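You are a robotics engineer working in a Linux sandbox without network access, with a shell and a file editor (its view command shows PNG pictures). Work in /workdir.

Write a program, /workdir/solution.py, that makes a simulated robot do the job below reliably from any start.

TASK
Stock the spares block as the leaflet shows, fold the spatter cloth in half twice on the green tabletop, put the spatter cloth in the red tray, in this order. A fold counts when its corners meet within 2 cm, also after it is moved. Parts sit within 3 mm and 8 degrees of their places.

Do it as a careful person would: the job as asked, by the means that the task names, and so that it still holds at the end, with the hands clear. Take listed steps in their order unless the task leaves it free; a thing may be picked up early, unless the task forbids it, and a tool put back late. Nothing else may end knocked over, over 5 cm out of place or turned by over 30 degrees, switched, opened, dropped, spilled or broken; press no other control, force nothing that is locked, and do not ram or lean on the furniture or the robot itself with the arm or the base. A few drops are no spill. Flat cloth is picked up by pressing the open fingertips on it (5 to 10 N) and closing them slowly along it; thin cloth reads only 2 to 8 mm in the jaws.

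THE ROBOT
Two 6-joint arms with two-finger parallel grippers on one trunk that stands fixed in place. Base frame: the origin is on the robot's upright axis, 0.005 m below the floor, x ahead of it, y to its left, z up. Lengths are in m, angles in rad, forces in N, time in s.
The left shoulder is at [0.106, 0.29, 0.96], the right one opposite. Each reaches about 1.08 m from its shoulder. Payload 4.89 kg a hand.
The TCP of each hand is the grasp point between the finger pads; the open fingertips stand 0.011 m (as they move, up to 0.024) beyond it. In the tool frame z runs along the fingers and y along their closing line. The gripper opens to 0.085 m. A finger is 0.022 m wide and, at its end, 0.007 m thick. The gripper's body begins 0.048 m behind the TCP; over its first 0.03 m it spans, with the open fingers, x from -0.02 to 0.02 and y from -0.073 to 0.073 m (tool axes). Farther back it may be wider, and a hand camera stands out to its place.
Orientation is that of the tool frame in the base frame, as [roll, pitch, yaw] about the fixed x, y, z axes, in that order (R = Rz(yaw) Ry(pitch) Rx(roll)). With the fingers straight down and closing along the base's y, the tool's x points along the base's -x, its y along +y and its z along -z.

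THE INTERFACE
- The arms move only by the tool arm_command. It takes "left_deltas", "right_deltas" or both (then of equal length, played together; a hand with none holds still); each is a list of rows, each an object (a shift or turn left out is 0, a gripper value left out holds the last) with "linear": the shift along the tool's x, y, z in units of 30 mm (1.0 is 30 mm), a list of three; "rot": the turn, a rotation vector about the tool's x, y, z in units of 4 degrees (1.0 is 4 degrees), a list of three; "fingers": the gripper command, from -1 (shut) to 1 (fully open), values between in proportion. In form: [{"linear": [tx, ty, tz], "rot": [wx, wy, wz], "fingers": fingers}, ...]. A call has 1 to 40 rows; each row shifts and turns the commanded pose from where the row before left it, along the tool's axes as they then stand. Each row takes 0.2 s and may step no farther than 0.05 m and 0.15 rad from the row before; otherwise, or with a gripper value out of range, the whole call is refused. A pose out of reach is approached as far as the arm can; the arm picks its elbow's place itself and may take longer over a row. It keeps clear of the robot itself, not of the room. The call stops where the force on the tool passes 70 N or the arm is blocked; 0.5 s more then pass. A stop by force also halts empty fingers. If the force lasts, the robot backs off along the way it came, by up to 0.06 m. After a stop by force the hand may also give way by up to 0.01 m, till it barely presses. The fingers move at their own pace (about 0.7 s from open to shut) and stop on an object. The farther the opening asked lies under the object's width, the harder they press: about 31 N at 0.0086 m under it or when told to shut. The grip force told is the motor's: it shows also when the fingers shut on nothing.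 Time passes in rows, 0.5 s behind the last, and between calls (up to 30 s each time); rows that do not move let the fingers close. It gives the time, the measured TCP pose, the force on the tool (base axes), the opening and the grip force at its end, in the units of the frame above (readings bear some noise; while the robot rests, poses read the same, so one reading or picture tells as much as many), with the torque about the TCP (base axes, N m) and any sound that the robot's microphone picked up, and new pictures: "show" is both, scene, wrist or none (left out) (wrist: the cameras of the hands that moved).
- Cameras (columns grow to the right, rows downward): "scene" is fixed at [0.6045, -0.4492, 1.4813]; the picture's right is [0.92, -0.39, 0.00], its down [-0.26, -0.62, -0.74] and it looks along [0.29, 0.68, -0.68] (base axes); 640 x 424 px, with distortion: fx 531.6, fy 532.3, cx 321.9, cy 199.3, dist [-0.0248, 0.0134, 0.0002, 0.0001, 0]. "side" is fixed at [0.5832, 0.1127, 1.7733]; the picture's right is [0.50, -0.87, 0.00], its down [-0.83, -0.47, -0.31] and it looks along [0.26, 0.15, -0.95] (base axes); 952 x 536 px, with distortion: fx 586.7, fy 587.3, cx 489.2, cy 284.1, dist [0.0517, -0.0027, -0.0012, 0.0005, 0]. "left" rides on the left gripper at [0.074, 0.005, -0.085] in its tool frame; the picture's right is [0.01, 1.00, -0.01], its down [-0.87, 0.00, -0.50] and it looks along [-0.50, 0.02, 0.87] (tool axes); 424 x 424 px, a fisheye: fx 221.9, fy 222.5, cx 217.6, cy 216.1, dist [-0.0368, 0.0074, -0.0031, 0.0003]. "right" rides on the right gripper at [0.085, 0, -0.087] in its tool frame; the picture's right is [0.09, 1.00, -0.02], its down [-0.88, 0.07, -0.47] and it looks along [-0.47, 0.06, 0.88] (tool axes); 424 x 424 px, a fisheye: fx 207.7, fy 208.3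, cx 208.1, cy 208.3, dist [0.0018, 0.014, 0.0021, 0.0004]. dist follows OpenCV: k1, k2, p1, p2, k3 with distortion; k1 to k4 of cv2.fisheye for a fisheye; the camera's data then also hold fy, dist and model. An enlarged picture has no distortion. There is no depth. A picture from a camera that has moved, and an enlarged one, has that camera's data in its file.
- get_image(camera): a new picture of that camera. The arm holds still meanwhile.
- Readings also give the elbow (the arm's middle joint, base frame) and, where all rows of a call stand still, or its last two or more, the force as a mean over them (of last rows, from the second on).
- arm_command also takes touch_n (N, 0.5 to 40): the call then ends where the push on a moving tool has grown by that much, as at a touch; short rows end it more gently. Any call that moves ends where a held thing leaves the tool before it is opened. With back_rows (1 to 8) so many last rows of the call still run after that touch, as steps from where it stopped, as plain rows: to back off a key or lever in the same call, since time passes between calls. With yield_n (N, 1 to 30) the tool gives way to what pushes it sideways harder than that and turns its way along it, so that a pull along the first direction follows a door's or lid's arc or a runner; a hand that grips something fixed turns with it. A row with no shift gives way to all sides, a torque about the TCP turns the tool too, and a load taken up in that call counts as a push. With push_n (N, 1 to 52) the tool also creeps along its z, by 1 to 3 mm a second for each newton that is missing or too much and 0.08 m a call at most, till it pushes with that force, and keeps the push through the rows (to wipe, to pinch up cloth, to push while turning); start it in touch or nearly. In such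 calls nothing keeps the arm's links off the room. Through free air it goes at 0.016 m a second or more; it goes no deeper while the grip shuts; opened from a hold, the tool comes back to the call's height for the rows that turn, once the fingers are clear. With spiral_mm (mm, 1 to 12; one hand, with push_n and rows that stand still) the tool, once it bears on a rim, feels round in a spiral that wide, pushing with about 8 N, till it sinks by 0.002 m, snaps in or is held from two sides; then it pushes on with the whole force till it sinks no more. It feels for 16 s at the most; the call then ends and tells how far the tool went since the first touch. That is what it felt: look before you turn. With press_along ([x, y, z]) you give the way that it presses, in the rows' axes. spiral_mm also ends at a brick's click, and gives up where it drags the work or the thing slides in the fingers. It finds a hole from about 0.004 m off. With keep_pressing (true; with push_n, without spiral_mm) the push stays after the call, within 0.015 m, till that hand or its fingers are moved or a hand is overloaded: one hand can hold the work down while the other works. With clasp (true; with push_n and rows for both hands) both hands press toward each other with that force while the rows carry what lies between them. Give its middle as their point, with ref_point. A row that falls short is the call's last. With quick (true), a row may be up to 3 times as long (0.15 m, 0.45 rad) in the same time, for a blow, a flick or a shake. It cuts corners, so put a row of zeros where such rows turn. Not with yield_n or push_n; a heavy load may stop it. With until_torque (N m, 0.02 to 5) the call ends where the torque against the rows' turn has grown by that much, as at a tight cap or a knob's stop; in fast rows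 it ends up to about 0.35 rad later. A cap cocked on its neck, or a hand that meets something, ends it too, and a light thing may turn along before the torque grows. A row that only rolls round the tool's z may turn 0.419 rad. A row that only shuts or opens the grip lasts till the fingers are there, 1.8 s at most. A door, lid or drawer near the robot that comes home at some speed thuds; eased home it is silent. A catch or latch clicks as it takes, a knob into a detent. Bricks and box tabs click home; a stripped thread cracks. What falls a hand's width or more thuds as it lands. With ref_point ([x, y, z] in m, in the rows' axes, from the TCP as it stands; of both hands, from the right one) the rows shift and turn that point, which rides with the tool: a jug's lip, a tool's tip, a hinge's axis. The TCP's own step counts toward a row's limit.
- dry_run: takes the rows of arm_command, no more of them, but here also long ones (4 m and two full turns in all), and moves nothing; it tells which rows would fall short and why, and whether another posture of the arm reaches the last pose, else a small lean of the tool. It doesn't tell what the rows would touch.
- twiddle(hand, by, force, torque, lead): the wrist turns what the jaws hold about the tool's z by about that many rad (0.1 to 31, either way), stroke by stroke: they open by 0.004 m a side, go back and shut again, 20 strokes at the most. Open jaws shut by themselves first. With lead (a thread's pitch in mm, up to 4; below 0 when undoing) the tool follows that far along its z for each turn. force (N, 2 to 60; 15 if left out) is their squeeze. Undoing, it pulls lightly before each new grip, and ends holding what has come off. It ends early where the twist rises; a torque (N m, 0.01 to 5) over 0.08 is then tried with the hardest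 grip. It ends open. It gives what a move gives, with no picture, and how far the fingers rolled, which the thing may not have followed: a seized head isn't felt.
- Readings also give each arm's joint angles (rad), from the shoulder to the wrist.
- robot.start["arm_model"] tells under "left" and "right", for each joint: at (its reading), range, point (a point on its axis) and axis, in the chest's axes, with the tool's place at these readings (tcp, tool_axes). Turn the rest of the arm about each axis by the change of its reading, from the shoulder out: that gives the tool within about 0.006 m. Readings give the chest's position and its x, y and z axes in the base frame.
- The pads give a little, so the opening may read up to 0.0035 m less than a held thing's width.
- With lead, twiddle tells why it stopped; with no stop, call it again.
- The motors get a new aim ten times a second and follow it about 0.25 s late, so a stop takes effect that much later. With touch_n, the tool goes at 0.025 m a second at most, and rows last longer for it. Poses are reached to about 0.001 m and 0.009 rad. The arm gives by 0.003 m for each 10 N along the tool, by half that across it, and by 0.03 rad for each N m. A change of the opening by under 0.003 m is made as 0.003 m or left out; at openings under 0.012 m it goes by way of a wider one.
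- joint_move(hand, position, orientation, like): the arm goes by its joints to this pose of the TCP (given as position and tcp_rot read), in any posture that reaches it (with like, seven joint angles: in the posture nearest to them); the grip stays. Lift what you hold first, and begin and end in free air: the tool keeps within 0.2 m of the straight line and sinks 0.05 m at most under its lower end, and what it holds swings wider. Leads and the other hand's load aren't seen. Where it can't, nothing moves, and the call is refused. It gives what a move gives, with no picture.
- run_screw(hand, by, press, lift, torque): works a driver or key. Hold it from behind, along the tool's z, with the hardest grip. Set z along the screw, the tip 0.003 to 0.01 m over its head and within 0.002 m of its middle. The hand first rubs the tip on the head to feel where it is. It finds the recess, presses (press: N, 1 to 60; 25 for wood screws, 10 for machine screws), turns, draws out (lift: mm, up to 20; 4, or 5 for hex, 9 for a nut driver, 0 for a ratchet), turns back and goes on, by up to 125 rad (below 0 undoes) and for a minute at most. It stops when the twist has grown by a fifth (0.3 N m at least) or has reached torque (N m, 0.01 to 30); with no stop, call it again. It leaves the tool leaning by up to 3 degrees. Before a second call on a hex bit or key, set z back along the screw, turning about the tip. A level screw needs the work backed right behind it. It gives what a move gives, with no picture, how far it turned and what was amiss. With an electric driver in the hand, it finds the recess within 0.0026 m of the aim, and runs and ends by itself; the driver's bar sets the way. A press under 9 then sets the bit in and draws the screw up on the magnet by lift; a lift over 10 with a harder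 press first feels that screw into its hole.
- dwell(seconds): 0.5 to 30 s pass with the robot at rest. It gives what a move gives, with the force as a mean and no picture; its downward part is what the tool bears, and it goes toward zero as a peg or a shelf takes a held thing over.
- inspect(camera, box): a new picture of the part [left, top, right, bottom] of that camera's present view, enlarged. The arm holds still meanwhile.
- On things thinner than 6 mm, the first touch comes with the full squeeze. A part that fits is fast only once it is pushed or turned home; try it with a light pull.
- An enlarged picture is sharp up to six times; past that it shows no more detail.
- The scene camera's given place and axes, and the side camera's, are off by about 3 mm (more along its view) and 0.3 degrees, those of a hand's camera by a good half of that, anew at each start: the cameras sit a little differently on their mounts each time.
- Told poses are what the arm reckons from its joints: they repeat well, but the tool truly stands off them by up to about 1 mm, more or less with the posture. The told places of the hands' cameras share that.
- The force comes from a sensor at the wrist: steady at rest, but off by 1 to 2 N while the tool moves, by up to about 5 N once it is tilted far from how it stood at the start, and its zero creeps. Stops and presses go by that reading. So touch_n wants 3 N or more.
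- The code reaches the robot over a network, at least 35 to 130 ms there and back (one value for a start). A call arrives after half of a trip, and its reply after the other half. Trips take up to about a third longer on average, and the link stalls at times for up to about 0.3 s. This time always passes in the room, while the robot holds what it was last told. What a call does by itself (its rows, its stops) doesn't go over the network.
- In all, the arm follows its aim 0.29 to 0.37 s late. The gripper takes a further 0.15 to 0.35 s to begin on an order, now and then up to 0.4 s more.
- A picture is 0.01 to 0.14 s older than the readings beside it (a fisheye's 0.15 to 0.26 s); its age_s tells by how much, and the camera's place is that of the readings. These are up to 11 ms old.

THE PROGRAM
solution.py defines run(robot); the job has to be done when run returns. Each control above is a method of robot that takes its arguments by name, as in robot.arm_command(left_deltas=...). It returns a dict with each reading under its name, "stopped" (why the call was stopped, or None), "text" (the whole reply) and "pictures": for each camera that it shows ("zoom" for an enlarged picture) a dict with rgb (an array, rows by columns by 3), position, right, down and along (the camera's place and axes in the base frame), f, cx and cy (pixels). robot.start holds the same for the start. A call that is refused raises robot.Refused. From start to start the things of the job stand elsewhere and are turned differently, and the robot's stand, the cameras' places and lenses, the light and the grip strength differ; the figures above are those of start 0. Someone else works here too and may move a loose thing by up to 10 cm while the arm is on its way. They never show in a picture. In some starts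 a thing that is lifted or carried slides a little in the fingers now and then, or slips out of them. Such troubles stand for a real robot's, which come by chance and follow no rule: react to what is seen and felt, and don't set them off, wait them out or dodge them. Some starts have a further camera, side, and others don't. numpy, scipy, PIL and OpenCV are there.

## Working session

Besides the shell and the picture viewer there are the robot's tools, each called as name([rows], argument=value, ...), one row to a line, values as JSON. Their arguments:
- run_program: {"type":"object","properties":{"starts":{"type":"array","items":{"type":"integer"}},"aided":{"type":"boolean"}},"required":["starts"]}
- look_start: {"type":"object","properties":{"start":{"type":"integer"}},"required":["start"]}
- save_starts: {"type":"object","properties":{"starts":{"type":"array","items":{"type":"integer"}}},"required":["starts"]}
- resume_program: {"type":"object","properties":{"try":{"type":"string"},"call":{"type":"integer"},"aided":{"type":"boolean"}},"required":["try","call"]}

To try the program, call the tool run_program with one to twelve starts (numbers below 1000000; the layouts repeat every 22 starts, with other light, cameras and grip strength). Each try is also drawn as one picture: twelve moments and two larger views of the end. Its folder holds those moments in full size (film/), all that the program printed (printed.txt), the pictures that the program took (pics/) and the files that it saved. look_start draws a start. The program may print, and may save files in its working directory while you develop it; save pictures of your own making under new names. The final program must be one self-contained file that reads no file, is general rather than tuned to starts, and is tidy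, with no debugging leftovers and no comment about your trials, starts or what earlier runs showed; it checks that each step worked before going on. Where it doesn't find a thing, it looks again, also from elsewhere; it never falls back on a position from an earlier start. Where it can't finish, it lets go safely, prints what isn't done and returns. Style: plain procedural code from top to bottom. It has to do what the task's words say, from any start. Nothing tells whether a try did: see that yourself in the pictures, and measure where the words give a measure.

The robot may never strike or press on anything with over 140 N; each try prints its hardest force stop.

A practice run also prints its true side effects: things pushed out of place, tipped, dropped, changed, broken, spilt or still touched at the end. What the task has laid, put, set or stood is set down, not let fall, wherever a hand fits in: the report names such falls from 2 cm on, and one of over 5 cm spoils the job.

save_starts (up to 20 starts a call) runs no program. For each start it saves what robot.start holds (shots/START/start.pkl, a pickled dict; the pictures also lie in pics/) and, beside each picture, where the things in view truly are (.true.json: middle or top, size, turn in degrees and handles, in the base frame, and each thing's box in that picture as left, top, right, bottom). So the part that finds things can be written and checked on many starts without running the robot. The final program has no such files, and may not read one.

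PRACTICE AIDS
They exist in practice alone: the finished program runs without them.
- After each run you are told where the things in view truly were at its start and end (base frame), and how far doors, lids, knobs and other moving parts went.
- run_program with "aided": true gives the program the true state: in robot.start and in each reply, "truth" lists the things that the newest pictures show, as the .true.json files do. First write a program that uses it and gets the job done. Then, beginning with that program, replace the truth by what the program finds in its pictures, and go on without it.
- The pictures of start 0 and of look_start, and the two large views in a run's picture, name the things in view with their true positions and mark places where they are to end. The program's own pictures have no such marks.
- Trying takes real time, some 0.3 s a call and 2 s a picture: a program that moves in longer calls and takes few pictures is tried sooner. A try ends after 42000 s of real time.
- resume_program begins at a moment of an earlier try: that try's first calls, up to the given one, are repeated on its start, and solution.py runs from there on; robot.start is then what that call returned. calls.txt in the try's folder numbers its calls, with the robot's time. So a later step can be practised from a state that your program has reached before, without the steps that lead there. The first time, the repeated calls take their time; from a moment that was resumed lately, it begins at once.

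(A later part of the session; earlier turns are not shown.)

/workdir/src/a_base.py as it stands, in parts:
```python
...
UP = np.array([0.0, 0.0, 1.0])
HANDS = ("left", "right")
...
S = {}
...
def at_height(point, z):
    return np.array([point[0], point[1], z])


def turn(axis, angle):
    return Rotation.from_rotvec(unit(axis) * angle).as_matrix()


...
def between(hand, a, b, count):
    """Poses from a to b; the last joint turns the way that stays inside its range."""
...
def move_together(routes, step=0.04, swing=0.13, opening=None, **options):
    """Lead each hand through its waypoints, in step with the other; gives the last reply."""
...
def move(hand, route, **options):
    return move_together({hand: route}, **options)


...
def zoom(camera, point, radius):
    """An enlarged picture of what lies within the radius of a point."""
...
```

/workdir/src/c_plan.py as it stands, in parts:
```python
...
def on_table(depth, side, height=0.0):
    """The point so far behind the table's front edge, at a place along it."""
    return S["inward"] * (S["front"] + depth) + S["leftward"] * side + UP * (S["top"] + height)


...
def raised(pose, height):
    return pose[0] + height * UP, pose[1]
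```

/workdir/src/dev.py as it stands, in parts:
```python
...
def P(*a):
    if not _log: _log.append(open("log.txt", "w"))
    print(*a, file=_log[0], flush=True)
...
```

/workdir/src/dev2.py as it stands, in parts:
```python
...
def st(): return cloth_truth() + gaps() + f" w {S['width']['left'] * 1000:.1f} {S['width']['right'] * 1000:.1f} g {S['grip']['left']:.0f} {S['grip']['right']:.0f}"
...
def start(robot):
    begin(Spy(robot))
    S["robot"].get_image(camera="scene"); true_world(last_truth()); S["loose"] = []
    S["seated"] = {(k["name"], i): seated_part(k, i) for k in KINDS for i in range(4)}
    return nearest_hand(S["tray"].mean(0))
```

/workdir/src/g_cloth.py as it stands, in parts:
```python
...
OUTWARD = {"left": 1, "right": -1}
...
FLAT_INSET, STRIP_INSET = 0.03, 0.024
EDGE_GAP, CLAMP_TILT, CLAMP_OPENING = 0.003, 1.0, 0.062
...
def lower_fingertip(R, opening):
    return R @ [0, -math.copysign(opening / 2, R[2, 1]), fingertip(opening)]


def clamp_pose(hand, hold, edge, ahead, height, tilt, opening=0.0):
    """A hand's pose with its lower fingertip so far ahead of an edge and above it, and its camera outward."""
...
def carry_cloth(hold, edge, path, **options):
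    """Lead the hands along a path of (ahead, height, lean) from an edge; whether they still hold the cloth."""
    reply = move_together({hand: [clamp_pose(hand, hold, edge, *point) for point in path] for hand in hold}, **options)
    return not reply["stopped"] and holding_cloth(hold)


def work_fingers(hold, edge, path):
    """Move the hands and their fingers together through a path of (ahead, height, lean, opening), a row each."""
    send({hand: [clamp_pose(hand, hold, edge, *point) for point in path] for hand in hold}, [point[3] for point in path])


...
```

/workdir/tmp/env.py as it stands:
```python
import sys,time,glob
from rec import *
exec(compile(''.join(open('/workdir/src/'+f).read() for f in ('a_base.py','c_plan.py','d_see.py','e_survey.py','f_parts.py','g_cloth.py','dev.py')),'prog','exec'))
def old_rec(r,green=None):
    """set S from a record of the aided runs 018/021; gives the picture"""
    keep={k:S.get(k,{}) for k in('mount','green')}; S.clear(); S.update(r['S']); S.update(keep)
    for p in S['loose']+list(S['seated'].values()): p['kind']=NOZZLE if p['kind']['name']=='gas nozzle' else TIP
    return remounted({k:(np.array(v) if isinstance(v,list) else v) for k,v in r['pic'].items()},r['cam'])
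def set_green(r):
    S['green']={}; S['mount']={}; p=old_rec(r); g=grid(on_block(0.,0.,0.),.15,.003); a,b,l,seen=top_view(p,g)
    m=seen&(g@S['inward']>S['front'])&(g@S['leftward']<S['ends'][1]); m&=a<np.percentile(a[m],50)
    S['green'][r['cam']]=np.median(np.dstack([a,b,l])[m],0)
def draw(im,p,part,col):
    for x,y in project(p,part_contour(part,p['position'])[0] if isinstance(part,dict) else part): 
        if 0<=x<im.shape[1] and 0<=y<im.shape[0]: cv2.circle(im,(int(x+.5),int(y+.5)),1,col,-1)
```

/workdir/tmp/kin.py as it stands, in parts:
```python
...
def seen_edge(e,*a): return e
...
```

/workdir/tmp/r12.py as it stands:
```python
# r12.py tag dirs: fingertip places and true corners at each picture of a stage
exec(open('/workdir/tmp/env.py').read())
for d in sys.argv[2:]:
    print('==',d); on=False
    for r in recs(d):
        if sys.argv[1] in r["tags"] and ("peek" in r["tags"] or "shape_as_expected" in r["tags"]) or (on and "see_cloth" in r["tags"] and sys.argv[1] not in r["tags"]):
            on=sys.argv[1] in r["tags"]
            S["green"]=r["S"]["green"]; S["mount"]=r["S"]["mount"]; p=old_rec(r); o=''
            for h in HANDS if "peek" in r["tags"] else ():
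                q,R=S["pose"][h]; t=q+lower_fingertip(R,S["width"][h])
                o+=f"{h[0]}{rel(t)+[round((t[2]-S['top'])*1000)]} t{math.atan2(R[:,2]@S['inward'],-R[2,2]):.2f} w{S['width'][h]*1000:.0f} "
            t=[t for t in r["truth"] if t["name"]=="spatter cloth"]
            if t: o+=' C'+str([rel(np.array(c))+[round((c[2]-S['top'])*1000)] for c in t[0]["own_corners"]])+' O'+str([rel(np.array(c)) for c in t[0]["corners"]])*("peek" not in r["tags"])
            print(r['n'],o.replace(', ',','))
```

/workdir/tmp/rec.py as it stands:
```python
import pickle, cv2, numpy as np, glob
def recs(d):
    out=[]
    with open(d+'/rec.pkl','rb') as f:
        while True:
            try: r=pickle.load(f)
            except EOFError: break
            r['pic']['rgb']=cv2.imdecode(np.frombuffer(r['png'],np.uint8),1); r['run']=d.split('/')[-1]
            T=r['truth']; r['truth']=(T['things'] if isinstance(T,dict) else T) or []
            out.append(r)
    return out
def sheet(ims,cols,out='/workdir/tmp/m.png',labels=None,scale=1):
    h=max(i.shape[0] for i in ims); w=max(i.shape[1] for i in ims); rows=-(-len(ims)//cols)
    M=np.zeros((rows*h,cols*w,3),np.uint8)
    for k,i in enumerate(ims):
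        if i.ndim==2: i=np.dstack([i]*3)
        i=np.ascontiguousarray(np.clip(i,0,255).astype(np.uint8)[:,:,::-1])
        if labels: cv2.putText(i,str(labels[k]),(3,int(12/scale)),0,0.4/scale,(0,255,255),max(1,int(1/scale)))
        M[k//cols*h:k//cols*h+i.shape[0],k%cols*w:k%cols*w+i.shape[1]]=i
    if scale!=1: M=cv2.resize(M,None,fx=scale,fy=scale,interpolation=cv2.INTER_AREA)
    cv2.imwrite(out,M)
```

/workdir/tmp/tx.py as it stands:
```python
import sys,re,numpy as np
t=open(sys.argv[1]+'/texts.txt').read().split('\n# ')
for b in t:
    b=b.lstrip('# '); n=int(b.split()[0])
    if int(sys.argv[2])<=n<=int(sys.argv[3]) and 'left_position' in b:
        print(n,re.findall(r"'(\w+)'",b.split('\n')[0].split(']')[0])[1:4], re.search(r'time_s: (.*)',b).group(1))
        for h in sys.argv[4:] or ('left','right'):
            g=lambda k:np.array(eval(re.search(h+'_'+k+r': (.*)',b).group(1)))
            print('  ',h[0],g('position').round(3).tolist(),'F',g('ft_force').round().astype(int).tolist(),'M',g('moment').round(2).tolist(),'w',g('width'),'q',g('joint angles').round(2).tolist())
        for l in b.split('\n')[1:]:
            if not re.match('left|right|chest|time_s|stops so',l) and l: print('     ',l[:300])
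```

run_program(starts=[125,115,112,108,94,89], aided=true)

```text
start 125: the program ran to its end; ended at 519 s after 253 calls; force stops 0; side effects: none; picture: runs/048_start125/film.png
truly, at the start (base frame, m): spares block middle [0.782, -0.24, 0.769], turned -135.0 degrees; gas nozzle middle [0.772, -0.102, 0.772], turned 69.0 degrees; contact tip middle [0.664, -0.277, 0.752], turned 39.0 degrees; gas nozzle middle [0.64, -0.229, 0.772], turned -41.0 degrees; contact tip middle [0.615, -0.279, 0.752], turned 35.0 degrees; gas nozzle middle [0.725, -0.141, 0.772], turned 77.0 degrees; contact tip middle [0.703, -0.33, 0.752], turned 47.0 degrees; gas nozzle middle [0.891, -0.177, 0.772], turned -92.0 degrees; contact tip middle [0.653, -0.357, 0.752], turned 45.0 degrees; spatter cloth middle [0.622, -0.539, 0.748], its own corners [[0.63, -0.338, 0.747], [0.42, -0.52, 0.748], [0.625, -0.731, 0.747], [0.807, -0.567, 0.747]], 97% lying open; green tabletop top [0.412, -0.887, 0.746], turned -136.0 degrees; red tray top [0.921, -0.366, 0.75], turned -130.0 degrees; round frame foot middle [0.75, 0.431, 0.765], turned -46.0 degrees; round frame foot middle [0.766, 0.388, 0.765], turned -66.0 degrees; blue work t-shirt middle [0.263, -0.776, 0.769], its own corners (two of the hem, then the upper outer ends) [[0.456, -0.692, 0.748], [0.302, -0.734, 0.748], [0.319, -0.883, 0.759], [0.406, -0.743, 0.762]], the middle of its top edge [0.157, -0.9, 0.787], 23% lying open
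truly, at the end (base frame, m): spares block middle [0.782, -0.241, 0.769], turned -135.0 degrees; gas nozzle middle [0.812, -0.241, 0.795], turned 99.0 degrees; contact tip middle [0.782, -0.212, 0.78], turned 44.0 degrees; gas nozzle middle [0.752, -0.299, 0.795], turned -12.0 degrees; contact tip middle [0.724, -0.27, 0.78], turned 45.0 degrees; gas nozzle middle [0.782, -0.27, 0.795], turned 112.0 degrees; contact tip middle [0.811, -0.182, 0.78], turned 15.0 degrees; gas nozzle middle [0.841, -0.212, 0.795], turned -96.0 degrees; contact tip middle [0.753, -0.241, 0.78], turned 45.0 degrees; spatter cloth middle [0.9, -0.367, 0.754], its own corners [[0.812, -0.378, 0.754], [0.815, -0.368, 0.754], [0.819, -0.371, 0.751], [0.818, -0.379, 0.756]], 26% lying open; green tabletop top [0.412, -0.887, 0.746], turned -136.0 degrees; red tray top [0.921, -0.366, 0.75], turned -130.0 degrees

start 115: the program ran to its end; ended at 580 s after 275 calls; force stops 0; side effects: none; picture: runs/048_start115/film.png
truly, at the start (base frame, m): spares block middle [0.815, -0.185, 0.763], turned -122.0 degrees; gas nozzle middle [0.789, -0.11, 0.765], turned 91.0 degrees; contact tip middle [0.711, -0.198, 0.746], turned 51.0 degrees; gas nozzle middle [0.618, -0.265, 0.765], turned -103.0 degrees; contact tip middle [0.67, -0.249, 0.746], turned 45.0 degrees; gas nozzle middle [0.732, -0.149, 0.765], turned 32.0 degrees; contact tip middle [0.738, -0.267, 0.746], turned 60.0 degrees; gas nozzle middle [0.584, -0.312, 0.765], turned -107.0 degrees; contact tip middle [0.737, -0.34, 0.746], turned 65.0 degrees; spatter cloth middle [0.688, -0.517, 0.742], its own corners [[0.649, -0.318, 0.741], [0.488, -0.546, 0.742], [0.736, -0.702, 0.741], [0.875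, -0.5, 0.741]], 97% lying open; green tabletop top [0.519, -0.874, 0.74], turned -131.0 degrees; red tray top [0.951, -0.359, 0.744], turned -126.0 degrees; degreaser spray bottle middle [0.82, 0.174, 0.853], turned 65.0 degrees; blue work t-shirt middle [0.36, -0.778, 0.763], its own corners (two of the hem, then the upper outer ends) [[0.545, -0.676, 0.742], [0.396, -0.732, 0.741], [0.426, -0.878, 0.753], [0.5, -0.731, 0.756]], the middle of its top edge [0.266, -0.911, 0.781], 23% lying open
truly, at the end (base frame, m): spares block middle [0.815, -0.186, 0.763], turned -122.0 degrees; gas nozzle middle [0.864, -0.145, 0.788], turned 142.0 degrees; contact tip middle [0.786, -0.192, 0.773], turned 45.0 degrees; gas nozzle middle [0.821, -0.213, 0.788], turned -143.0 degrees; contact tip middle [0.766, -0.226, 0.773], turned 91.0 degrees; gas nozzle middle [0.843, -0.179, 0.788], turned 68.0 degrees; contact tip middle [0.83, -0.124, 0.773], turned 31.0 degrees; gas nozzle middle [0.8, -0.247, 0.788], turned -68.0 degrees; contact tip middle [0.808, -0.157, 0.773], turned 50.0 degrees; spatter cloth middle [0.937, -0.349, 0.749], its own corners [[0.846, -0.394, 0.745], [0.853, -0.36, 0.748], [0.858, -0.364, 0.745], [0.847, -0.363, 0.748]], 28% lying open; green tabletop top [0.519, -0.874, 0.74], turned -131.0 degrees; red tray top [0.951, -0.359, 0.744], turned -126.0 degrees; round frame foot middle [0.701, 0.438, 0.761], turned 10.0 degrees

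start 112: the program ran to its end; ended at 506 s after 252 calls; force stops 0; side effects: none; picture: runs/048_start112/film.png
truly, at the start (base frame, m): spares block middle [0.831, -0.123, 0.756], turned -128.0 degrees; gas nozzle middle [0.589, -0.283, 0.759], turned -60.0 degrees; contact tip middle [0.715, -0.18, 0.739], turned 61.0 degrees; gas nozzle middle [0.776, -0.064, 0.759], turned -110.0 degrees; contact tip middle [0.688, -0.205, 0.739], turned 43.0 degrees; gas nozzle middle [0.828, -0.01, 0.759], turned 2.0 degrees; contact tip middle [0.762, -0.225, 0.739], turned 40.0 degrees; gas nozzle middle [0.734, -0.132, 0.759], turned 159.0 degrees; contact tip middle [0.752, -0.295, 0.739], turned 43.0 degrees; spatter cloth middle [0.696, -0.425, 0.735], its own corners [[0.673, -0.226, 0.734], [0.494, -0.437, 0.736], [0.729, -0.614, 0.734], [0.883, -0.421, 0.734]], 97% lying open; green tabletop top [0.562, -0.831, 0.734], turned -128.0 degrees; red tray top [0.971, -0.263, 0.738], turned -135.0 degrees; short steel tube middle [0.713, 0.196, 0.794], turned -109.0 degrees; water bottle middle [0.911, 0.138, 0.869], turned 82.0 degrees; blue work t-shirt middle [0.399, -0.742, 0.756], its own corners (two of the hem, then the upper outer ends) [[0.579, -0.632, 0.735], [0.433, -0.695, 0.735], [0.469, -0.839, 0.746], [0.536, -0.689, 0.75]], the middle of its top edge [0.311, -0.879, 0.774], 23% lying open
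truly, at the end (base frame, m): spares block middle [0.831, -0.123, 0.756], turned -128.0 degrees; gas nozzle middle [0.808, -0.184, 0.782], turned -22.0 degrees; contact tip middle [0.827, -0.094, 0.767], turned 104.0 degrees; gas nozzle middle [0.834, -0.151, 0.782], turned -32.0 degrees; contact tip middle [0.777, -0.159, 0.767], turned 43.0 degrees; gas nozzle middle [0.859, -0.12, 0.782], turned 94.0 degrees; contact tip middle [0.852, -0.062, 0.767], turned 29.0 degrees; gas nozzle middle [0.885, -0.088, 0.782], turned -140.0 degrees; contact tip middle [0.802, -0.127, 0.767], turned 44.0 degrees; spatter cloth middle [0.961, -0.262, 0.743], its own corners [[0.873, -0.274, 0.743], [0.869, -0.267, 0.743], [0.872, -0.264, 0.739], [0.878, -0.269, 0.747]], 26% lying open; green tabletop top [0.562, -0.831, 0.734], turned -128.0 degrees; red tray top [0.971, -0.263, 0.738], turned -135.0 degrees; round frame foot middle [0.667, 0.486, 0.753], turned 18.0 degrees

start 108: the program ran to its end; ended at 540 s after 263 calls; force stops 0; side effects: none; picture: runs/048_start108/film.png
truly, at the start (base frame, m): spares block middle [0.898, -0.146, 0.767], turned -116.0 degrees; gas nozzle middle [0.838, -0.044, 0.769], turned -120.0 degrees; contact tip middle [0.76, -0.191, 0.75], turned 43.0 degrees; gas nozzle middle [0.816, -0.138, 0.769], turned -116.0 degrees; contact tip middle [0.744, -0.296, 0.75], turned 49.0 degrees; gas nozzle middle [0.736, -0.144, 0.769], turned 33.0 degrees; contact tip middle [0.82, -0.242, 0.75], turned 49.0 degrees; gas nozzle middle [0.999, -0.095, 0.769], turned 75.0 degrees; contact tip middle [0.743, -0.239, 0.75], turned 36.0 degrees; spatter cloth middle [0.676, -0.446, 0.746], its own corners [[0.66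, -0.245, 0.746], [0.473, -0.451, 0.747], [0.701, -0.636, 0.746], [0.863, -0.451, 0.746]], 96% lying open; green tabletop top [0.538, -0.833, 0.745], turned -132.0 degrees; red tray top [1.004, -0.313, 0.749], turned -156.0 degrees; blue work t-shirt middle [0.382, -0.733, 0.767], its own corners (two of the hem, then the upper outer ends) [[0.57, -0.636, 0.746], [0.419, -0.688, 0.746], [0.445, -0.835, 0.757], [0.523, -0.69, 0.761]], the middle of its top edge [0.284, -0.862, 0.786], 23% lying open; round frame foot middle [0.791, 0.504, 0.764], turned -42.0 degrees
truly, at the end (base frame, m): spares block middle [0.893, -0.147, 0.767], turned -118.0 degrees; gas nozzle middle [0.902, -0.173, 0.791], turned -77.0 degrees; contact tip middle [0.886, -0.121, 0.777], turned 60.0 degrees; gas nozzle middle [0.92, -0.139, 0.791], turned -55.0 degrees; contact tip middle [0.849, -0.189, 0.777], turned 134.0 degrees; gas nozzle middle [0.883, -0.207, 0.791], turned 82.0 degrees; contact tip middle [0.904, -0.087, 0.777], turned 30.0 degrees; gas nozzle middle [0.938, -0.105, 0.791], turned 96.0 degrees; contact tip middle [0.867, -0.155, 0.777], turned 91.0 degrees; spatter cloth middle [1.004, -0.302, 0.754], its own corners [[0.91, -0.282, 0.75], [0.926, -0.265, 0.753], [0.927, -0.268, 0.751], [0.915, -0.281, 0.753]], 27% lying open; green tabletop top [0.538, -0.833, 0.745], turned -132.0 degrees; red tray top [1.004, -0.313, 0.749], turned -156.0 degrees

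start 94: the program ran to its end; ended at 599 s after 286 calls; force stops 0; side effects: none; picture: runs/048_start94/film.png
truly, at the start (base frame, m): spares block middle [0.719, 0.531, 0.768], turned -76.0 degrees; gas nozzle middle [0.635, 0.521, 0.77], turned 147.0 degrees; contact tip middle [0.665, 0.384, 0.75], turned 114.0 degrees; gas nozzle middle [0.87, 0.602, 0.77], turned -100.0 degrees; contact tip middle [0.649, 0.324, 0.75], turned 67.0 degrees; gas nozzle middle [0.617, 0.475, 0.77], turned -146.0 degrees; contact tip middle [0.731, 0.386, 0.75], turned 118.0 degrees; gas nozzle middle [0.616, 0.39, 0.77], turned -81.0 degrees; contact tip middle [0.756, 0.336, 0.75], turned 81.0 degrees; spatter cloth middle [0.793, 0.164, 0.745], its own corners [[0.628, 0.281, 0.744], [0.667, 0.005, 0.745], [0.955, 0.063, 0.744], [0.916, 0.305, 0.744]], 97% lying open; green tabletop top [0.963, -0.213, 0.743], turned -87.0 degrees; red tray top [0.918, 0.436, 0.748], turned -91.0 degrees; short steel tube middle [0.455, 0.724, 0.803], turned 104.0 degrees; blue work t-shirt middle [0.781, -0.253, 0.766], its own corners (two of the hem, then the upper outer ends) [[0.845, -0.051, 0.745], [0.776, -0.195, 0.745], [0.898, -0.281, 0.756], [0.85, -0.123, 0.759]], the middle of its top edge [0.804, -0.414, 0.784], 23% lying open
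truly, at the end (base frame, m): spares block middle [0.719, 0.531, 0.768], turned -76.0 degrees; gas nozzle middle [0.756, 0.474, 0.795], turned 127.0 degrees; contact tip middle [0.714, 0.463, 0.779], turned 75.0 degrees; gas nozzle middle [0.723, 0.599, 0.795], turned -53.0 degrees; contact tip middle [0.703, 0.505, 0.779], turned 75.0 degrees; gas nozzle middle [0.746, 0.516, 0.795], turned -68.0 degrees; contact tip middle [0.692, 0.547, 0.779], turned 136.0 degrees; gas nozzle middle [0.735, 0.557, 0.795], turned 5.0 degrees; contact tip middle [0.682, 0.589, 0.779], turned -178.0 degrees; spatter cloth middle [0.904, 0.446, 0.751], its own corners [[0.841, 0.511, 0.75], [0.844, 0.516, 0.75], [0.852, 0.511, 0.753], [0.842, 0.506, 0.748]], 26% lying open; green tabletop top [0.963, -0.213, 0.743], turned -87.0 degrees; red tray top [0.918, 0.436, 0.748], turned -91.0 degrees; short steel tube middle [0.455, 0.724, 0.803], turned 104.0 degrees

start 89: the program ran to its end; ended at 592 s after 279 calls; force stops 0; side effects: none; picture: runs/048_start89/film.png
truly, at the start (base frame, m): spares block middle [0.92, 0.102, 0.768], turned 63.0 degrees; gas nozzle middle [0.85, -0.041, 0.771], turned -51.0 degrees; contact tip middle [0.79, -0.091, 0.75], turned 45.0 degrees; gas nozzle middle [0.801, -0.019, 0.771], turned 28.0 degrees; contact tip middle [0.754, -0.118, 0.75], turned 52.0 degrees; gas nozzle middle [0.665, -0.146, 0.771], turned -169.0 degrees; contact tip middle [0.852, -0.124, 0.75], turned 57.0 degrees; gas nozzle middle [0.918, -0.035, 0.771], turned 39.0 degrees; contact tip middle [0.832, -0.169, 0.75], turned 55.0 degrees; spatter cloth middle [0.768, -0.36, 0.746], its own corners [[0.753, -0.158, 0.745], [0.565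, -0.365, 0.746], [0.793, -0.55, 0.745], [0.955, -0.365, 0.745]], 97% lying open; green tabletop top [0.611, -0.715, 0.744], turned -129.0 degrees; red tray top [1.023, -0.207, 0.748], turned -134.0 degrees; black paint tin middle [0.797, 0.347, 0.805], turned 136.0 degrees; blue work t-shirt middle [0.449, -0.623, 0.767], its own corners (two of the hem, then the upper outer ends) [[0.631, -0.516, 0.745], [0.484, -0.577, 0.745], [0.518, -0.722, 0.756], [0.587, -0.572, 0.76]], the middle of its top edge [0.359, -0.759, 0.785], 23% lying open
truly, at the end (base frame, m): spares block middle [0.919, 0.103, 0.768], turned 63.0 degrees; gas nozzle middle [0.931, 0.169, 0.795], turned 21.0 degrees; contact tip middle [0.969, 0.15, 0.779], turned 134.0 degrees; gas nozzle middle [0.91, 0.131, 0.795], turned 96.0 degrees; contact tip middle [0.929, 0.074, 0.779], turned 90.0 degrees; gas nozzle middle [0.871, 0.055, 0.795], turned -97.0 degrees; contact tip middle [0.949, 0.112, 0.779], turned 135.0 degrees; gas nozzle middle [0.89, 0.093, 0.795], turned 127.0 degrees; contact tip middle [0.909, 0.035, 0.779], turned 62.0 degrees; spatter cloth middle [1.009, -0.198, 0.752], its own corners [[0.919, -0.211, 0.752], [0.919, -0.198, 0.751], [0.926, -0.207, 0.749], [0.923, -0.2, 0.757]], 26% lying open; green tabletop top [0.611, -0.715, 0.744], turned -129.0 degrees; red tray top [1.023, -0.207, 0.748], turned -134.0 degrees; blue work t-shirt middle [0.449, -0.623, 0.767], its own corners (two of the hem, then the upper outer ends) [[0.631, -0.516, 0.745], [0.484, -0.577, 0.745], [0.518, -0.722, 0.756], [0.587, -0.572, 0.76]], the middle of its top edge [0.359, -0.759, 0.785], 23% lying open
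```

```bash
cd /workdir/tmp; python r14.py ../runs/048_*; python r12.py fold_second ../runs/048_start{115,108};  python r12.py carry_to_tray ../runs/048_start{115,108}; grep -h "clamp" ../runs/048_start{115,108}/log.txt | cut -c1-70; SK=2 R=0.13 Z=1 C=5 python r4.py ../runs/048_start{115,108}
```

```text
048_start108 r F1 0,8 -5,-2 | 8/6 | F2 20,1 max 25 | 25 | 24 open 0.27 
      163 317 update_block ({},(0.0012,0.0012,0.0150,0),0.3000,[0.8502, -0.1885, 0.7668]) -> False
048_start112 r F1 -2,6 1,-8 | 7/9 | F2 6,6 max 12 | 12 | 11 open 0.26 
048_start115 r F1 1,8 -3,1 | 8/5 | F2 14,-3 max 28 | 36 | 35 open 0.28 
      STOP 51 ['move_together', 'move', 'go', 'g'] stopped in row 5 (right hand): the held thing left the tool; the 
      51 81 seat_part (right,gS[618, -265, 740]s0.64,2) -> False
048_start125 r F1 -6,1 -3,-6 | 7/7 | F2 13,5 max 19 | 18 | 12 open 0.26 
048_start89 r F1 -2,13 -13,1 | 13/14 | F2 5,-1 max 15 | 16 | 13 open 0.26 
      107 195 seat_part (left,cL[774, -36, 750]s0.56,2) -> False
048_start94 l F1 -2,10 -10,1 | 9/12 | F2 8,-5 max 15 | 13 | 12 open 0.26 
      68 112 look_at_part (left,gL[865, 596, 753]s0.52) -> False
      68 112 seat_part (left,gL[865, 596, 753]s0.52,0) -> False
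      75 125 look_at_part (left,gL[865, 595, 753]s0.48) -> False
      75 125 seat_part (left,gL[865, 595, 753]s0.48,0) -> False
== ../runs/048_start115
227  C[[-25,43,3],[251,34,5],[252,39,3],[-17,41,1]] O[[-25,43],[251,34],[257,178],[-14,180]]
234 l[36,158,129] t-0.05 w3 r[38,63,129] t-0.34 w2  C[[43,44,144],[142,44,5],[145,50,3],[40,42,139]] O
238 l[129,165,15] t0.29 w3 r[123,70,15] t-0.60 w2  C[[130,50,29],[150,55,4],[151,61,1],[125,50,23]] O
243  C[[173,54,13],[148,50,4],[151,55,1],[154,46,21]] O[[27,42],[173,54],[171,172],[33,191]]
== ../runs/048_start108
215  C[[-27,114,1],[251,105,6],[249,110,3],[-19,115,0]] O[[-27,114],[251,105],[255,250],[-17,250]]
222 l[35,228,124] t-0.02 w3 r[38,135,121] t-0.36 w3  C[[48,117,144],[139,109,5],[138,113,3],[44,115,137]] O
226 l[122,227,16] t0.24 w3 r[116,137,15] t-0.61 w3  C[[129,118,35],[147,111,4],[145,116,1],[125,117,29]] O
231  C[[167,112,1],[144,108,5],[143,114,3],[159,112,4]] O[[167,112],[168,247],[32,257],[23,112]]
== ../runs/048_start115
254  C[[-29,91,-11],[-16,120,4],[-14,114,1],[-25,115,4]] O[[66,20],[165,117],[57,216],[-29,91]]
261 l[-526,609,359] t-0.01 w22 r[68,102,269] t0.20 w4  C[[61,88,306],[65,120,289],[65,114,285],[62,114,302]] O
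263 l[-527,609,359] t-0.01 w22 r[159,323,270] t0.14 w4  C[[165,308,306],[144,335,289],[149,329,285],[146,328,302]] O
266 l[-527,609,359] t-0.01 w22 r[393,395,194] t0.24 w4  C[[396,377,228],[375,403,212],[380,400,208],[375,397,225]] O
268 l[-526,609,359] t-0.01 w22 r[360,357,128] t0.20 w4  C[[365,339,163],[343,367,148],[348,362,144],[344,360,160]] O
270 l[-527,609,359] t-0.01 w22 r[296,286,14] t0.31 w4  C[[298,263,47],[278,292,32],[283,289,28],[277,284,45]] O
274  C[[286,247,5],[269,278,8],[275,278,5],[266,272,8]] O[[286,247],[404,285],[390,415],[242,402]]
== ../runs/048_start108
242  C[[-32,173,-8],[-23,193,3],[-18,191,1],[-31,177,0]] O[[72,85],[164,189],[56,284],[-32,173]]
249 l[-546,611,357] t0.00 w22 r[68,176,268] t0.20 w4  C[[63,169,301],[65,192,289],[65,189,283],[65,172,299]] O
251 l[-546,611,357] t0.00 w22 r[151,398,269] t0.13 w4  C[[151,390,302],[136,407,290],[138,405,284],[150,394,301]] O
254 l[-546,611,357] t0.00 w22 r[415,474,190] t0.61 w4  C[[399,461,218],[398,485,207],[402,483,203],[400,464,218]] O
256 l[-546,611,357] t0.00 w22 r[369,454,126] t0.33 w4  C[[360,444,159],[357,467,146],[359,464,141],[361,449,157]] O
258 l[-546,611,357] t0.00 w22 r[280,421,14] t0.24 w4  C[[275,412,46],[270,434,35],[271,432,29],[276,416,45]] O
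262  C[[253,404,5],[253,427,8],[256,426,6],[256,408,8]] O[[389,369],[429,491],[288,538],[253,404]]
205 clamp [-21, 77] -> ('(0.1093,-0.4500)', '0.0133') TRUE [[-17,216,2
232 clamp [-23, 111] -> ('(0.0476,-0.6500)', '0.0134') TRUE [[-25,44,1
259 clamp [-27, 103] -> ('(0,0.0000)', '0.0239') TRUE [[-35,88,20],[-2
193 clamp [-20, 172] -> ('(0.1095,0.0000)', '0.0174') TRUE [[-15,314,1
220 clamp [-25, 181] -> ('(0.0462,-0.3500)', '0.0178') TRUE [[-27,118,
247 clamp [-32, 176] -> ('(0,0.0000)', '0.0287') TRUE [[-32,169,18],[-
```

View /workdir/tmp/m.png

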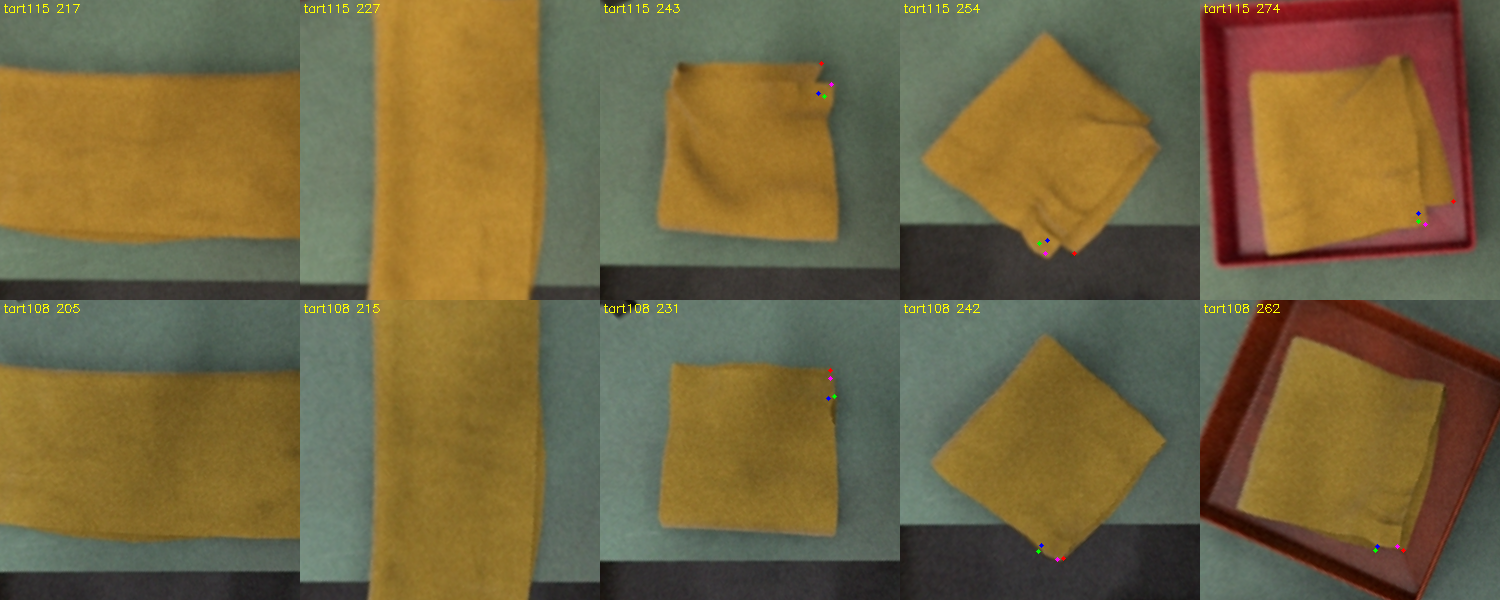

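```bash
cd /workdir/tmp; python tx.py ../runs/048_start108 225 229 | sed 's/ q .*//' | cut -c1-200; python tx.py ../runs/048_start115 237 241 right | sed 's/ q .*//'| cut -c1-200; python r12.py fold_second ../runs/048_start{125,112,89,94} | grep -v "t-0.3"
```

```text
225 ['move_together', 'carry_cloth', 'carry_cloth'] 459.7
   l [0.696, -0.317, 0.784] F [-1, 0, 2] M [-0.29, -0.01, 0.05] w 0.0029
   r [0.632, -0.401, 0.779] F [0, 2, 5] M [-0.09, -0.02, -0.08] w 0.0029
227 ['work_fingers', 'lay_edge', 'fold_second'] 461.3
   l [0.701, -0.324, 0.782] F [0, 2, -1] M [-0.27, 0.04, 0.0] w 0.0223
   r [0.623, -0.398, 0.782] F [0, 0, 0] M [-0.15, -0.09, -0.05] w 0.0216
228 ['move_together', 'lay_edge', 'fold_second'] 462.6
   l [0.701, -0.324, 0.795] F [0, 2, -1] M [-0.29, 0.01, 0.02] w 0.0223
   r [0.623, -0.398, 0.782] F [-1, 0, 0] M [-0.16, -0.11, -0.07] w 0.0216
229 ['move_together', 'carry_cloth', 'carry_cloth'] 465.8
   l [0.721, -0.347, 0.869] F [-1, 2, 0] M [-0.25, -0.08, -0.01] w 0.0223
   r [0.647, -0.424, 0.867] F [-1, 0, 0] M [-0.12, -0.09, -0.09] w 0.0216
237 ['move_together', 'carry_cloth', 'carry_cloth'] 499.1
   r [0.615, -0.434, 0.775] F [4, 2, 3] M [-0.16, 0.06, 0.09] w 0.0025
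239 ['work_fingers', 'lay_edge', 'fold_second'] 500.8
   r [0.607, -0.425, 0.778] F [2, 0, 2] M [-0.2, 0.1, 0.13] w 0.0216
240 ['move_together', 'lay_edge', 'fold_second'] 501.9
   r [0.607, -0.426, 0.778] F [2, 0, 2] M [-0.19, 0.1, 0.12] w 0.0216
241 ['move_together', 'carry_cloth', 'carry_cloth'] 504.8
   r [0.629, -0.449, 0.863] F [3, 0, 2] M [-0.22, 0.24, 0.2] w 0.0216
== ../runs/048_start125
206  C[[-26,99,-3],[250,88,3],[244,92,1],[-24,105,-6]] O[[250,88],[252,232],[-13,244],[-26,99]]
217 l[123,218,14] t0.19 w2 r[115,120,13] t-0.60 w2  C[[124,97,30],[127,91,6],[129,99,3],[124,104,31]] O
222  C[[140,96,4],[126,91,4],[128,98,1],[141,103,6]] O[[140,96],[151,237],[17,250],[8,104]]
== ../runs/048_start112
205  C[[-23,84,5],[255,84,7],[247,83,4],[-18,87,1]] O[[-23,84],[255,84],[254,224],[-19,225]]
216 l[122,205,15] t0.16 w3 r[122,109,14] t-0.62 w2  C[[133,89,28],[142,82,5],[136,84,1],[130,93,27]] O
221  C[[146,86,5],[139,81,5],[135,83,2],[140,89,8]] O[[139,81],[156,224],[23,236],[9,92]]
== ../runs/048_start89
232  C[[-28,139,0],[252,137,3],[251,151,4],[-15,142,0]] O[[-28,139],[252,137],[251,281],[-20,279]]
243 l[124,255,16] t0.05 w2 r[119,161,13] t-0.60 w2  C[[132,142,31],[137,133,4],[140,147,3],[126,144,24]] O
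248  C[[149,140,4],[137,133,3],[140,147,2],[138,139,8]] O[[149,140],[154,279],[23,293],[10,148]]
== ../runs/048_start94
239  C[[258,174,3],[-17,179,2],[-18,167,2],[249,172,1]] O[[-19,32],[255,37],[258,174],[-17,179]]
250 l[122,140,14] t-0.65 w2 r[116,37,14] t-0.61 w3  C[[142,164,4],[136,163,25],[133,152,28],[133,161,1]] O
254  C[[138,166,3],[143,165,4],[141,154,6],[129,163,1]] O[[137,18],[143,165],[8,169],[3,23]]
```

```bash
cd /workdir; cat > src/x20.py <<'E'

def close_up(tag=""):
    for h in HANDS:
        p, R = S["pose"][h]; S["cameras"].pop(h, None) if h not in S.setdefault("fresh", set()) else 0; S["fresh"].add(h)
        zoom(h, at_height(S["spot"][h], S["top"] + 0.01), 0.07)
    P(tag, st())
def at_apex(robot):
    hand = start(robot)
    tips = {h: S["pose"][h][0] + lower_fingertip(S["pose"][h][1], 0) for h in HANDS}
    a = np.linalg.norm(tips["left"] - tips["right"]) / 2
    hold = {h: (OUTWARD[h] * a, math.asin(S["pose"][h][1][:, 2] @ S["leftward"] / math.sin(CLAMP_TILT))) for h in HANDS}
    mid = (tips["left"] + tips["right"]) / 2; width = 2 * (a + STRIP_INSET)
    far = seen_edge((on_table(0.14, mid @ S["leftward"]), S["inward"], width), -1, [hand])
    bite = 0.0245 - EDGE_GAP - 0.011 * abs(math.sin(hold["left"][1]))
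    S["spot"] = {h: far[0] - 0.03 * S["inward"] + OUTWARD[h] * 0.06 * S["leftward"] for h in HANDS}
    hold = {name: (aside, max(swing, -0.35)) for name, (aside, swing) in hold.items()}
    return hand, hold, (far[0], turn(UP, -0.05 * (hand == "right")) @ far[1], 0), bite + 0.003
E
cat > src/x21.py <<'E'

def run(robot):
    hand, hold, edge, bite = at_apex(robot); tilt, level, way = -0.6, 0.008, -1
    path = [(way * (bite + ahead), level + height, share * tilt) for ahead, height, share in ((0.032, 0.05, 0.7), (0.012, 0.022, 1), (0.007, 0.006, 1))]
    carry_cloth(hold, edge, path, step=0.012); close_up("landed")
    work_fingers(hold, edge, [(*path[-1], opening) for opening in (0.014, 0.018, 0.022, 0.022)]); close_up("open")
    move("left", [raised(S["aim"]["left"], 0.6 * bite)], step=0.006); close_up("left up")
    goal = {h: clamp_pose(h, hold, edge, 0.008, level + bite + 0.007, tilt, 0.022) for h in HANDS}
    move_together({h: [between(h, S["aim"][h], goal[h], 2)[0]] for h in HANDS}, step=0.01); close_up("half")
    move_together({h: [goal[h]] for h in HANDS}, step=0.01); close_up("out")
    move_together({h: [raised(goal[h], 0.05)] for h in HANDS}, step=0.01); close_up("up")
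E
./mk dev2 x20 x21; cat > tmp/r15.py <<'E'
from rec import *
import sys,os
d=sorted(glob.glob('/workdir/runs/*'))[-1]
R=[r for r in recs(d) if "close_up" in r["tags"] and "present_view" not in r["tags"]]
R=[r for c in os.environ.get("CAM","right left").split() for r in R if r["cam"]==c]
sheet([cv2.resize(r["pic"]["rgb"],(270,270),interpolation=cv2.INTER_AREA) for r in R],len(R)//len(os.environ.get("CAM","r l").split()),labels=[f'{r["cam"]} {r["n"]}' for r in R])
print(open(d+'/log.txt').read(),open(d+'/printed.txt').read())
E
```

```text
(no output)
```

resume_program(try="048_start108", call=222, aided=true)

```text
start 108: the program ran to its end; ended at 468 s after 23 calls; force stops 0; side effects: none; picture: runs/049_start108/film.png
truly, at the start (base frame, m): spares block middle [0.898, -0.146, 0.767], turned -116.0 degrees; gas nozzle middle [0.838, -0.044, 0.769], turned -120.0 degrees; contact tip middle [0.76, -0.191, 0.75], turned 43.0 degrees; gas nozzle middle [0.816, -0.138, 0.769], turned -116.0 degrees; contact tip middle [0.744, -0.296, 0.75], turned 49.0 degrees; gas nozzle middle [0.736, -0.144, 0.769], turned 33.0 degrees; contact tip middle [0.82, -0.242, 0.75], turned 49.0 degrees; gas nozzle middle [0.999, -0.095, 0.769], turned 75.0 degrees; contact tip middle [0.743, -0.239, 0.75], turned 36.0 degrees; spatter cloth middle [0.676, -0.446, 0.746], its own corners [[0.66, -0.245, 0.746], [0.473, -0.451, 0.747], [0.701, -0.636, 0.746], [0.863, -0.451, 0.746]], 96% lying open; green tabletop top [0.538, -0.833, 0.745], turned -132.0 degrees; red tray top [1.004, -0.313, 0.749], turned -156.0 degrees; blue work t-shirt middle [0.382, -0.733, 0.767], its own corners (two of the hem, then the upper outer ends) [[0.57, -0.636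, 0.746], [0.419, -0.688, 0.746], [0.445, -0.835, 0.757], [0.523, -0.69, 0.761]], the middle of its top edge [0.284, -0.862, 0.786], 23% lying open; round frame foot middle [0.791, 0.504, 0.764], turned -42.0 degrees
truly, at the end (base frame, m): spares block middle [0.893, -0.147, 0.767], turned -118.0 degrees; gas nozzle middle [0.902, -0.173, 0.791], turned -77.0 degrees; contact tip middle [0.886, -0.121, 0.777], turned 60.0 degrees; gas nozzle middle [0.92, -0.139, 0.791], turned -55.0 degrees; contact tip middle [0.849, -0.189, 0.777], turned 134.0 degrees; gas nozzle middle [0.883, -0.207, 0.791], turned 82.0 degrees; contact tip middle [0.904, -0.087, 0.777], turned 30.0 degrees; gas nozzle middle [0.938, -0.105, 0.791], turned 96.0 degrees; contact tip middle [0.867, -0.155, 0.777], turned 91.0 degrees; spatter cloth middle [0.643, -0.34, 0.75], its own corners [[0.653, -0.438, 0.746], [0.627, -0.426, 0.75], [0.629, -0.421, 0.747], [0.646, -0.435, 0.747]], 27% lying open; green tabletop top [0.538, -0.833, 0.745], turned -132.0 degrees; red tray top [1.004, -0.313, 0.749], turned -156.0 degrees; red tray middle [1.004, -0.313, 0.763], turned -156.0 degrees; blue work t-shirt middle [0.382, -0.733, 0.767], its own corners (two of the hem, then the upper outer ends) [[0.57, -0.636, 0.746], [0.419, -0.688, 0.746], [0.445, -0.835, 0.757], [0.523, -0.69, 0.761]], the middle of its top edge [0.284, -0.862, 0.786], 23% lying open; spares block leaflet middle [1.131, -0.543, 0.876], turned -135.0 degrees
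```

```bash
cd /workdir/tmp; python r15.py
```

```text
  seen_edge [140, 177] [152, 176] -2.1 0.1410 TRUE [[51,113,144],[142,104,5],[141,109,3],[48,112,137]] top 144 open 0.26
landed TRUE [[135,115,34],[148,106,4],[147,111,1],[130,114,29]] top 37 open 0.23 GAP 7 6 max 35 w 2.9 2.9 g 22 24
open TRUE [[132,110,40],[143,104,5],[142,108,3],[128,109,40]] top 43 open 0.23 GAP 4 5 max 40 w 22.3 21.6 g 0 0
left up TRUE [[132,110,41],[143,104,5],[142,108,3],[128,109,40]] top 42 open 0.23 GAP 5 5 max 40 w 22.3 21.6 g 0 0
half TRUE [[153,118,48],[144,103,5],[143,109,3],[147,115,47]] top 48 open 0.25 GAP 7 6 max 47 w 22.3 21.6 g 0 0
out TRUE [[158,116,41],[144,103,5],[143,109,3],[150,111,39]] top 41 open 0.25 GAP 9 6 max 42 w 22.3 21.6 g 0 0
up TRUE [[171,111,1],[144,103,5],[142,108,2],[164,109,2]] top 20 open 0.27 GAP 8 6 max 29 w 22.3 21.6 g 0 0
 
```

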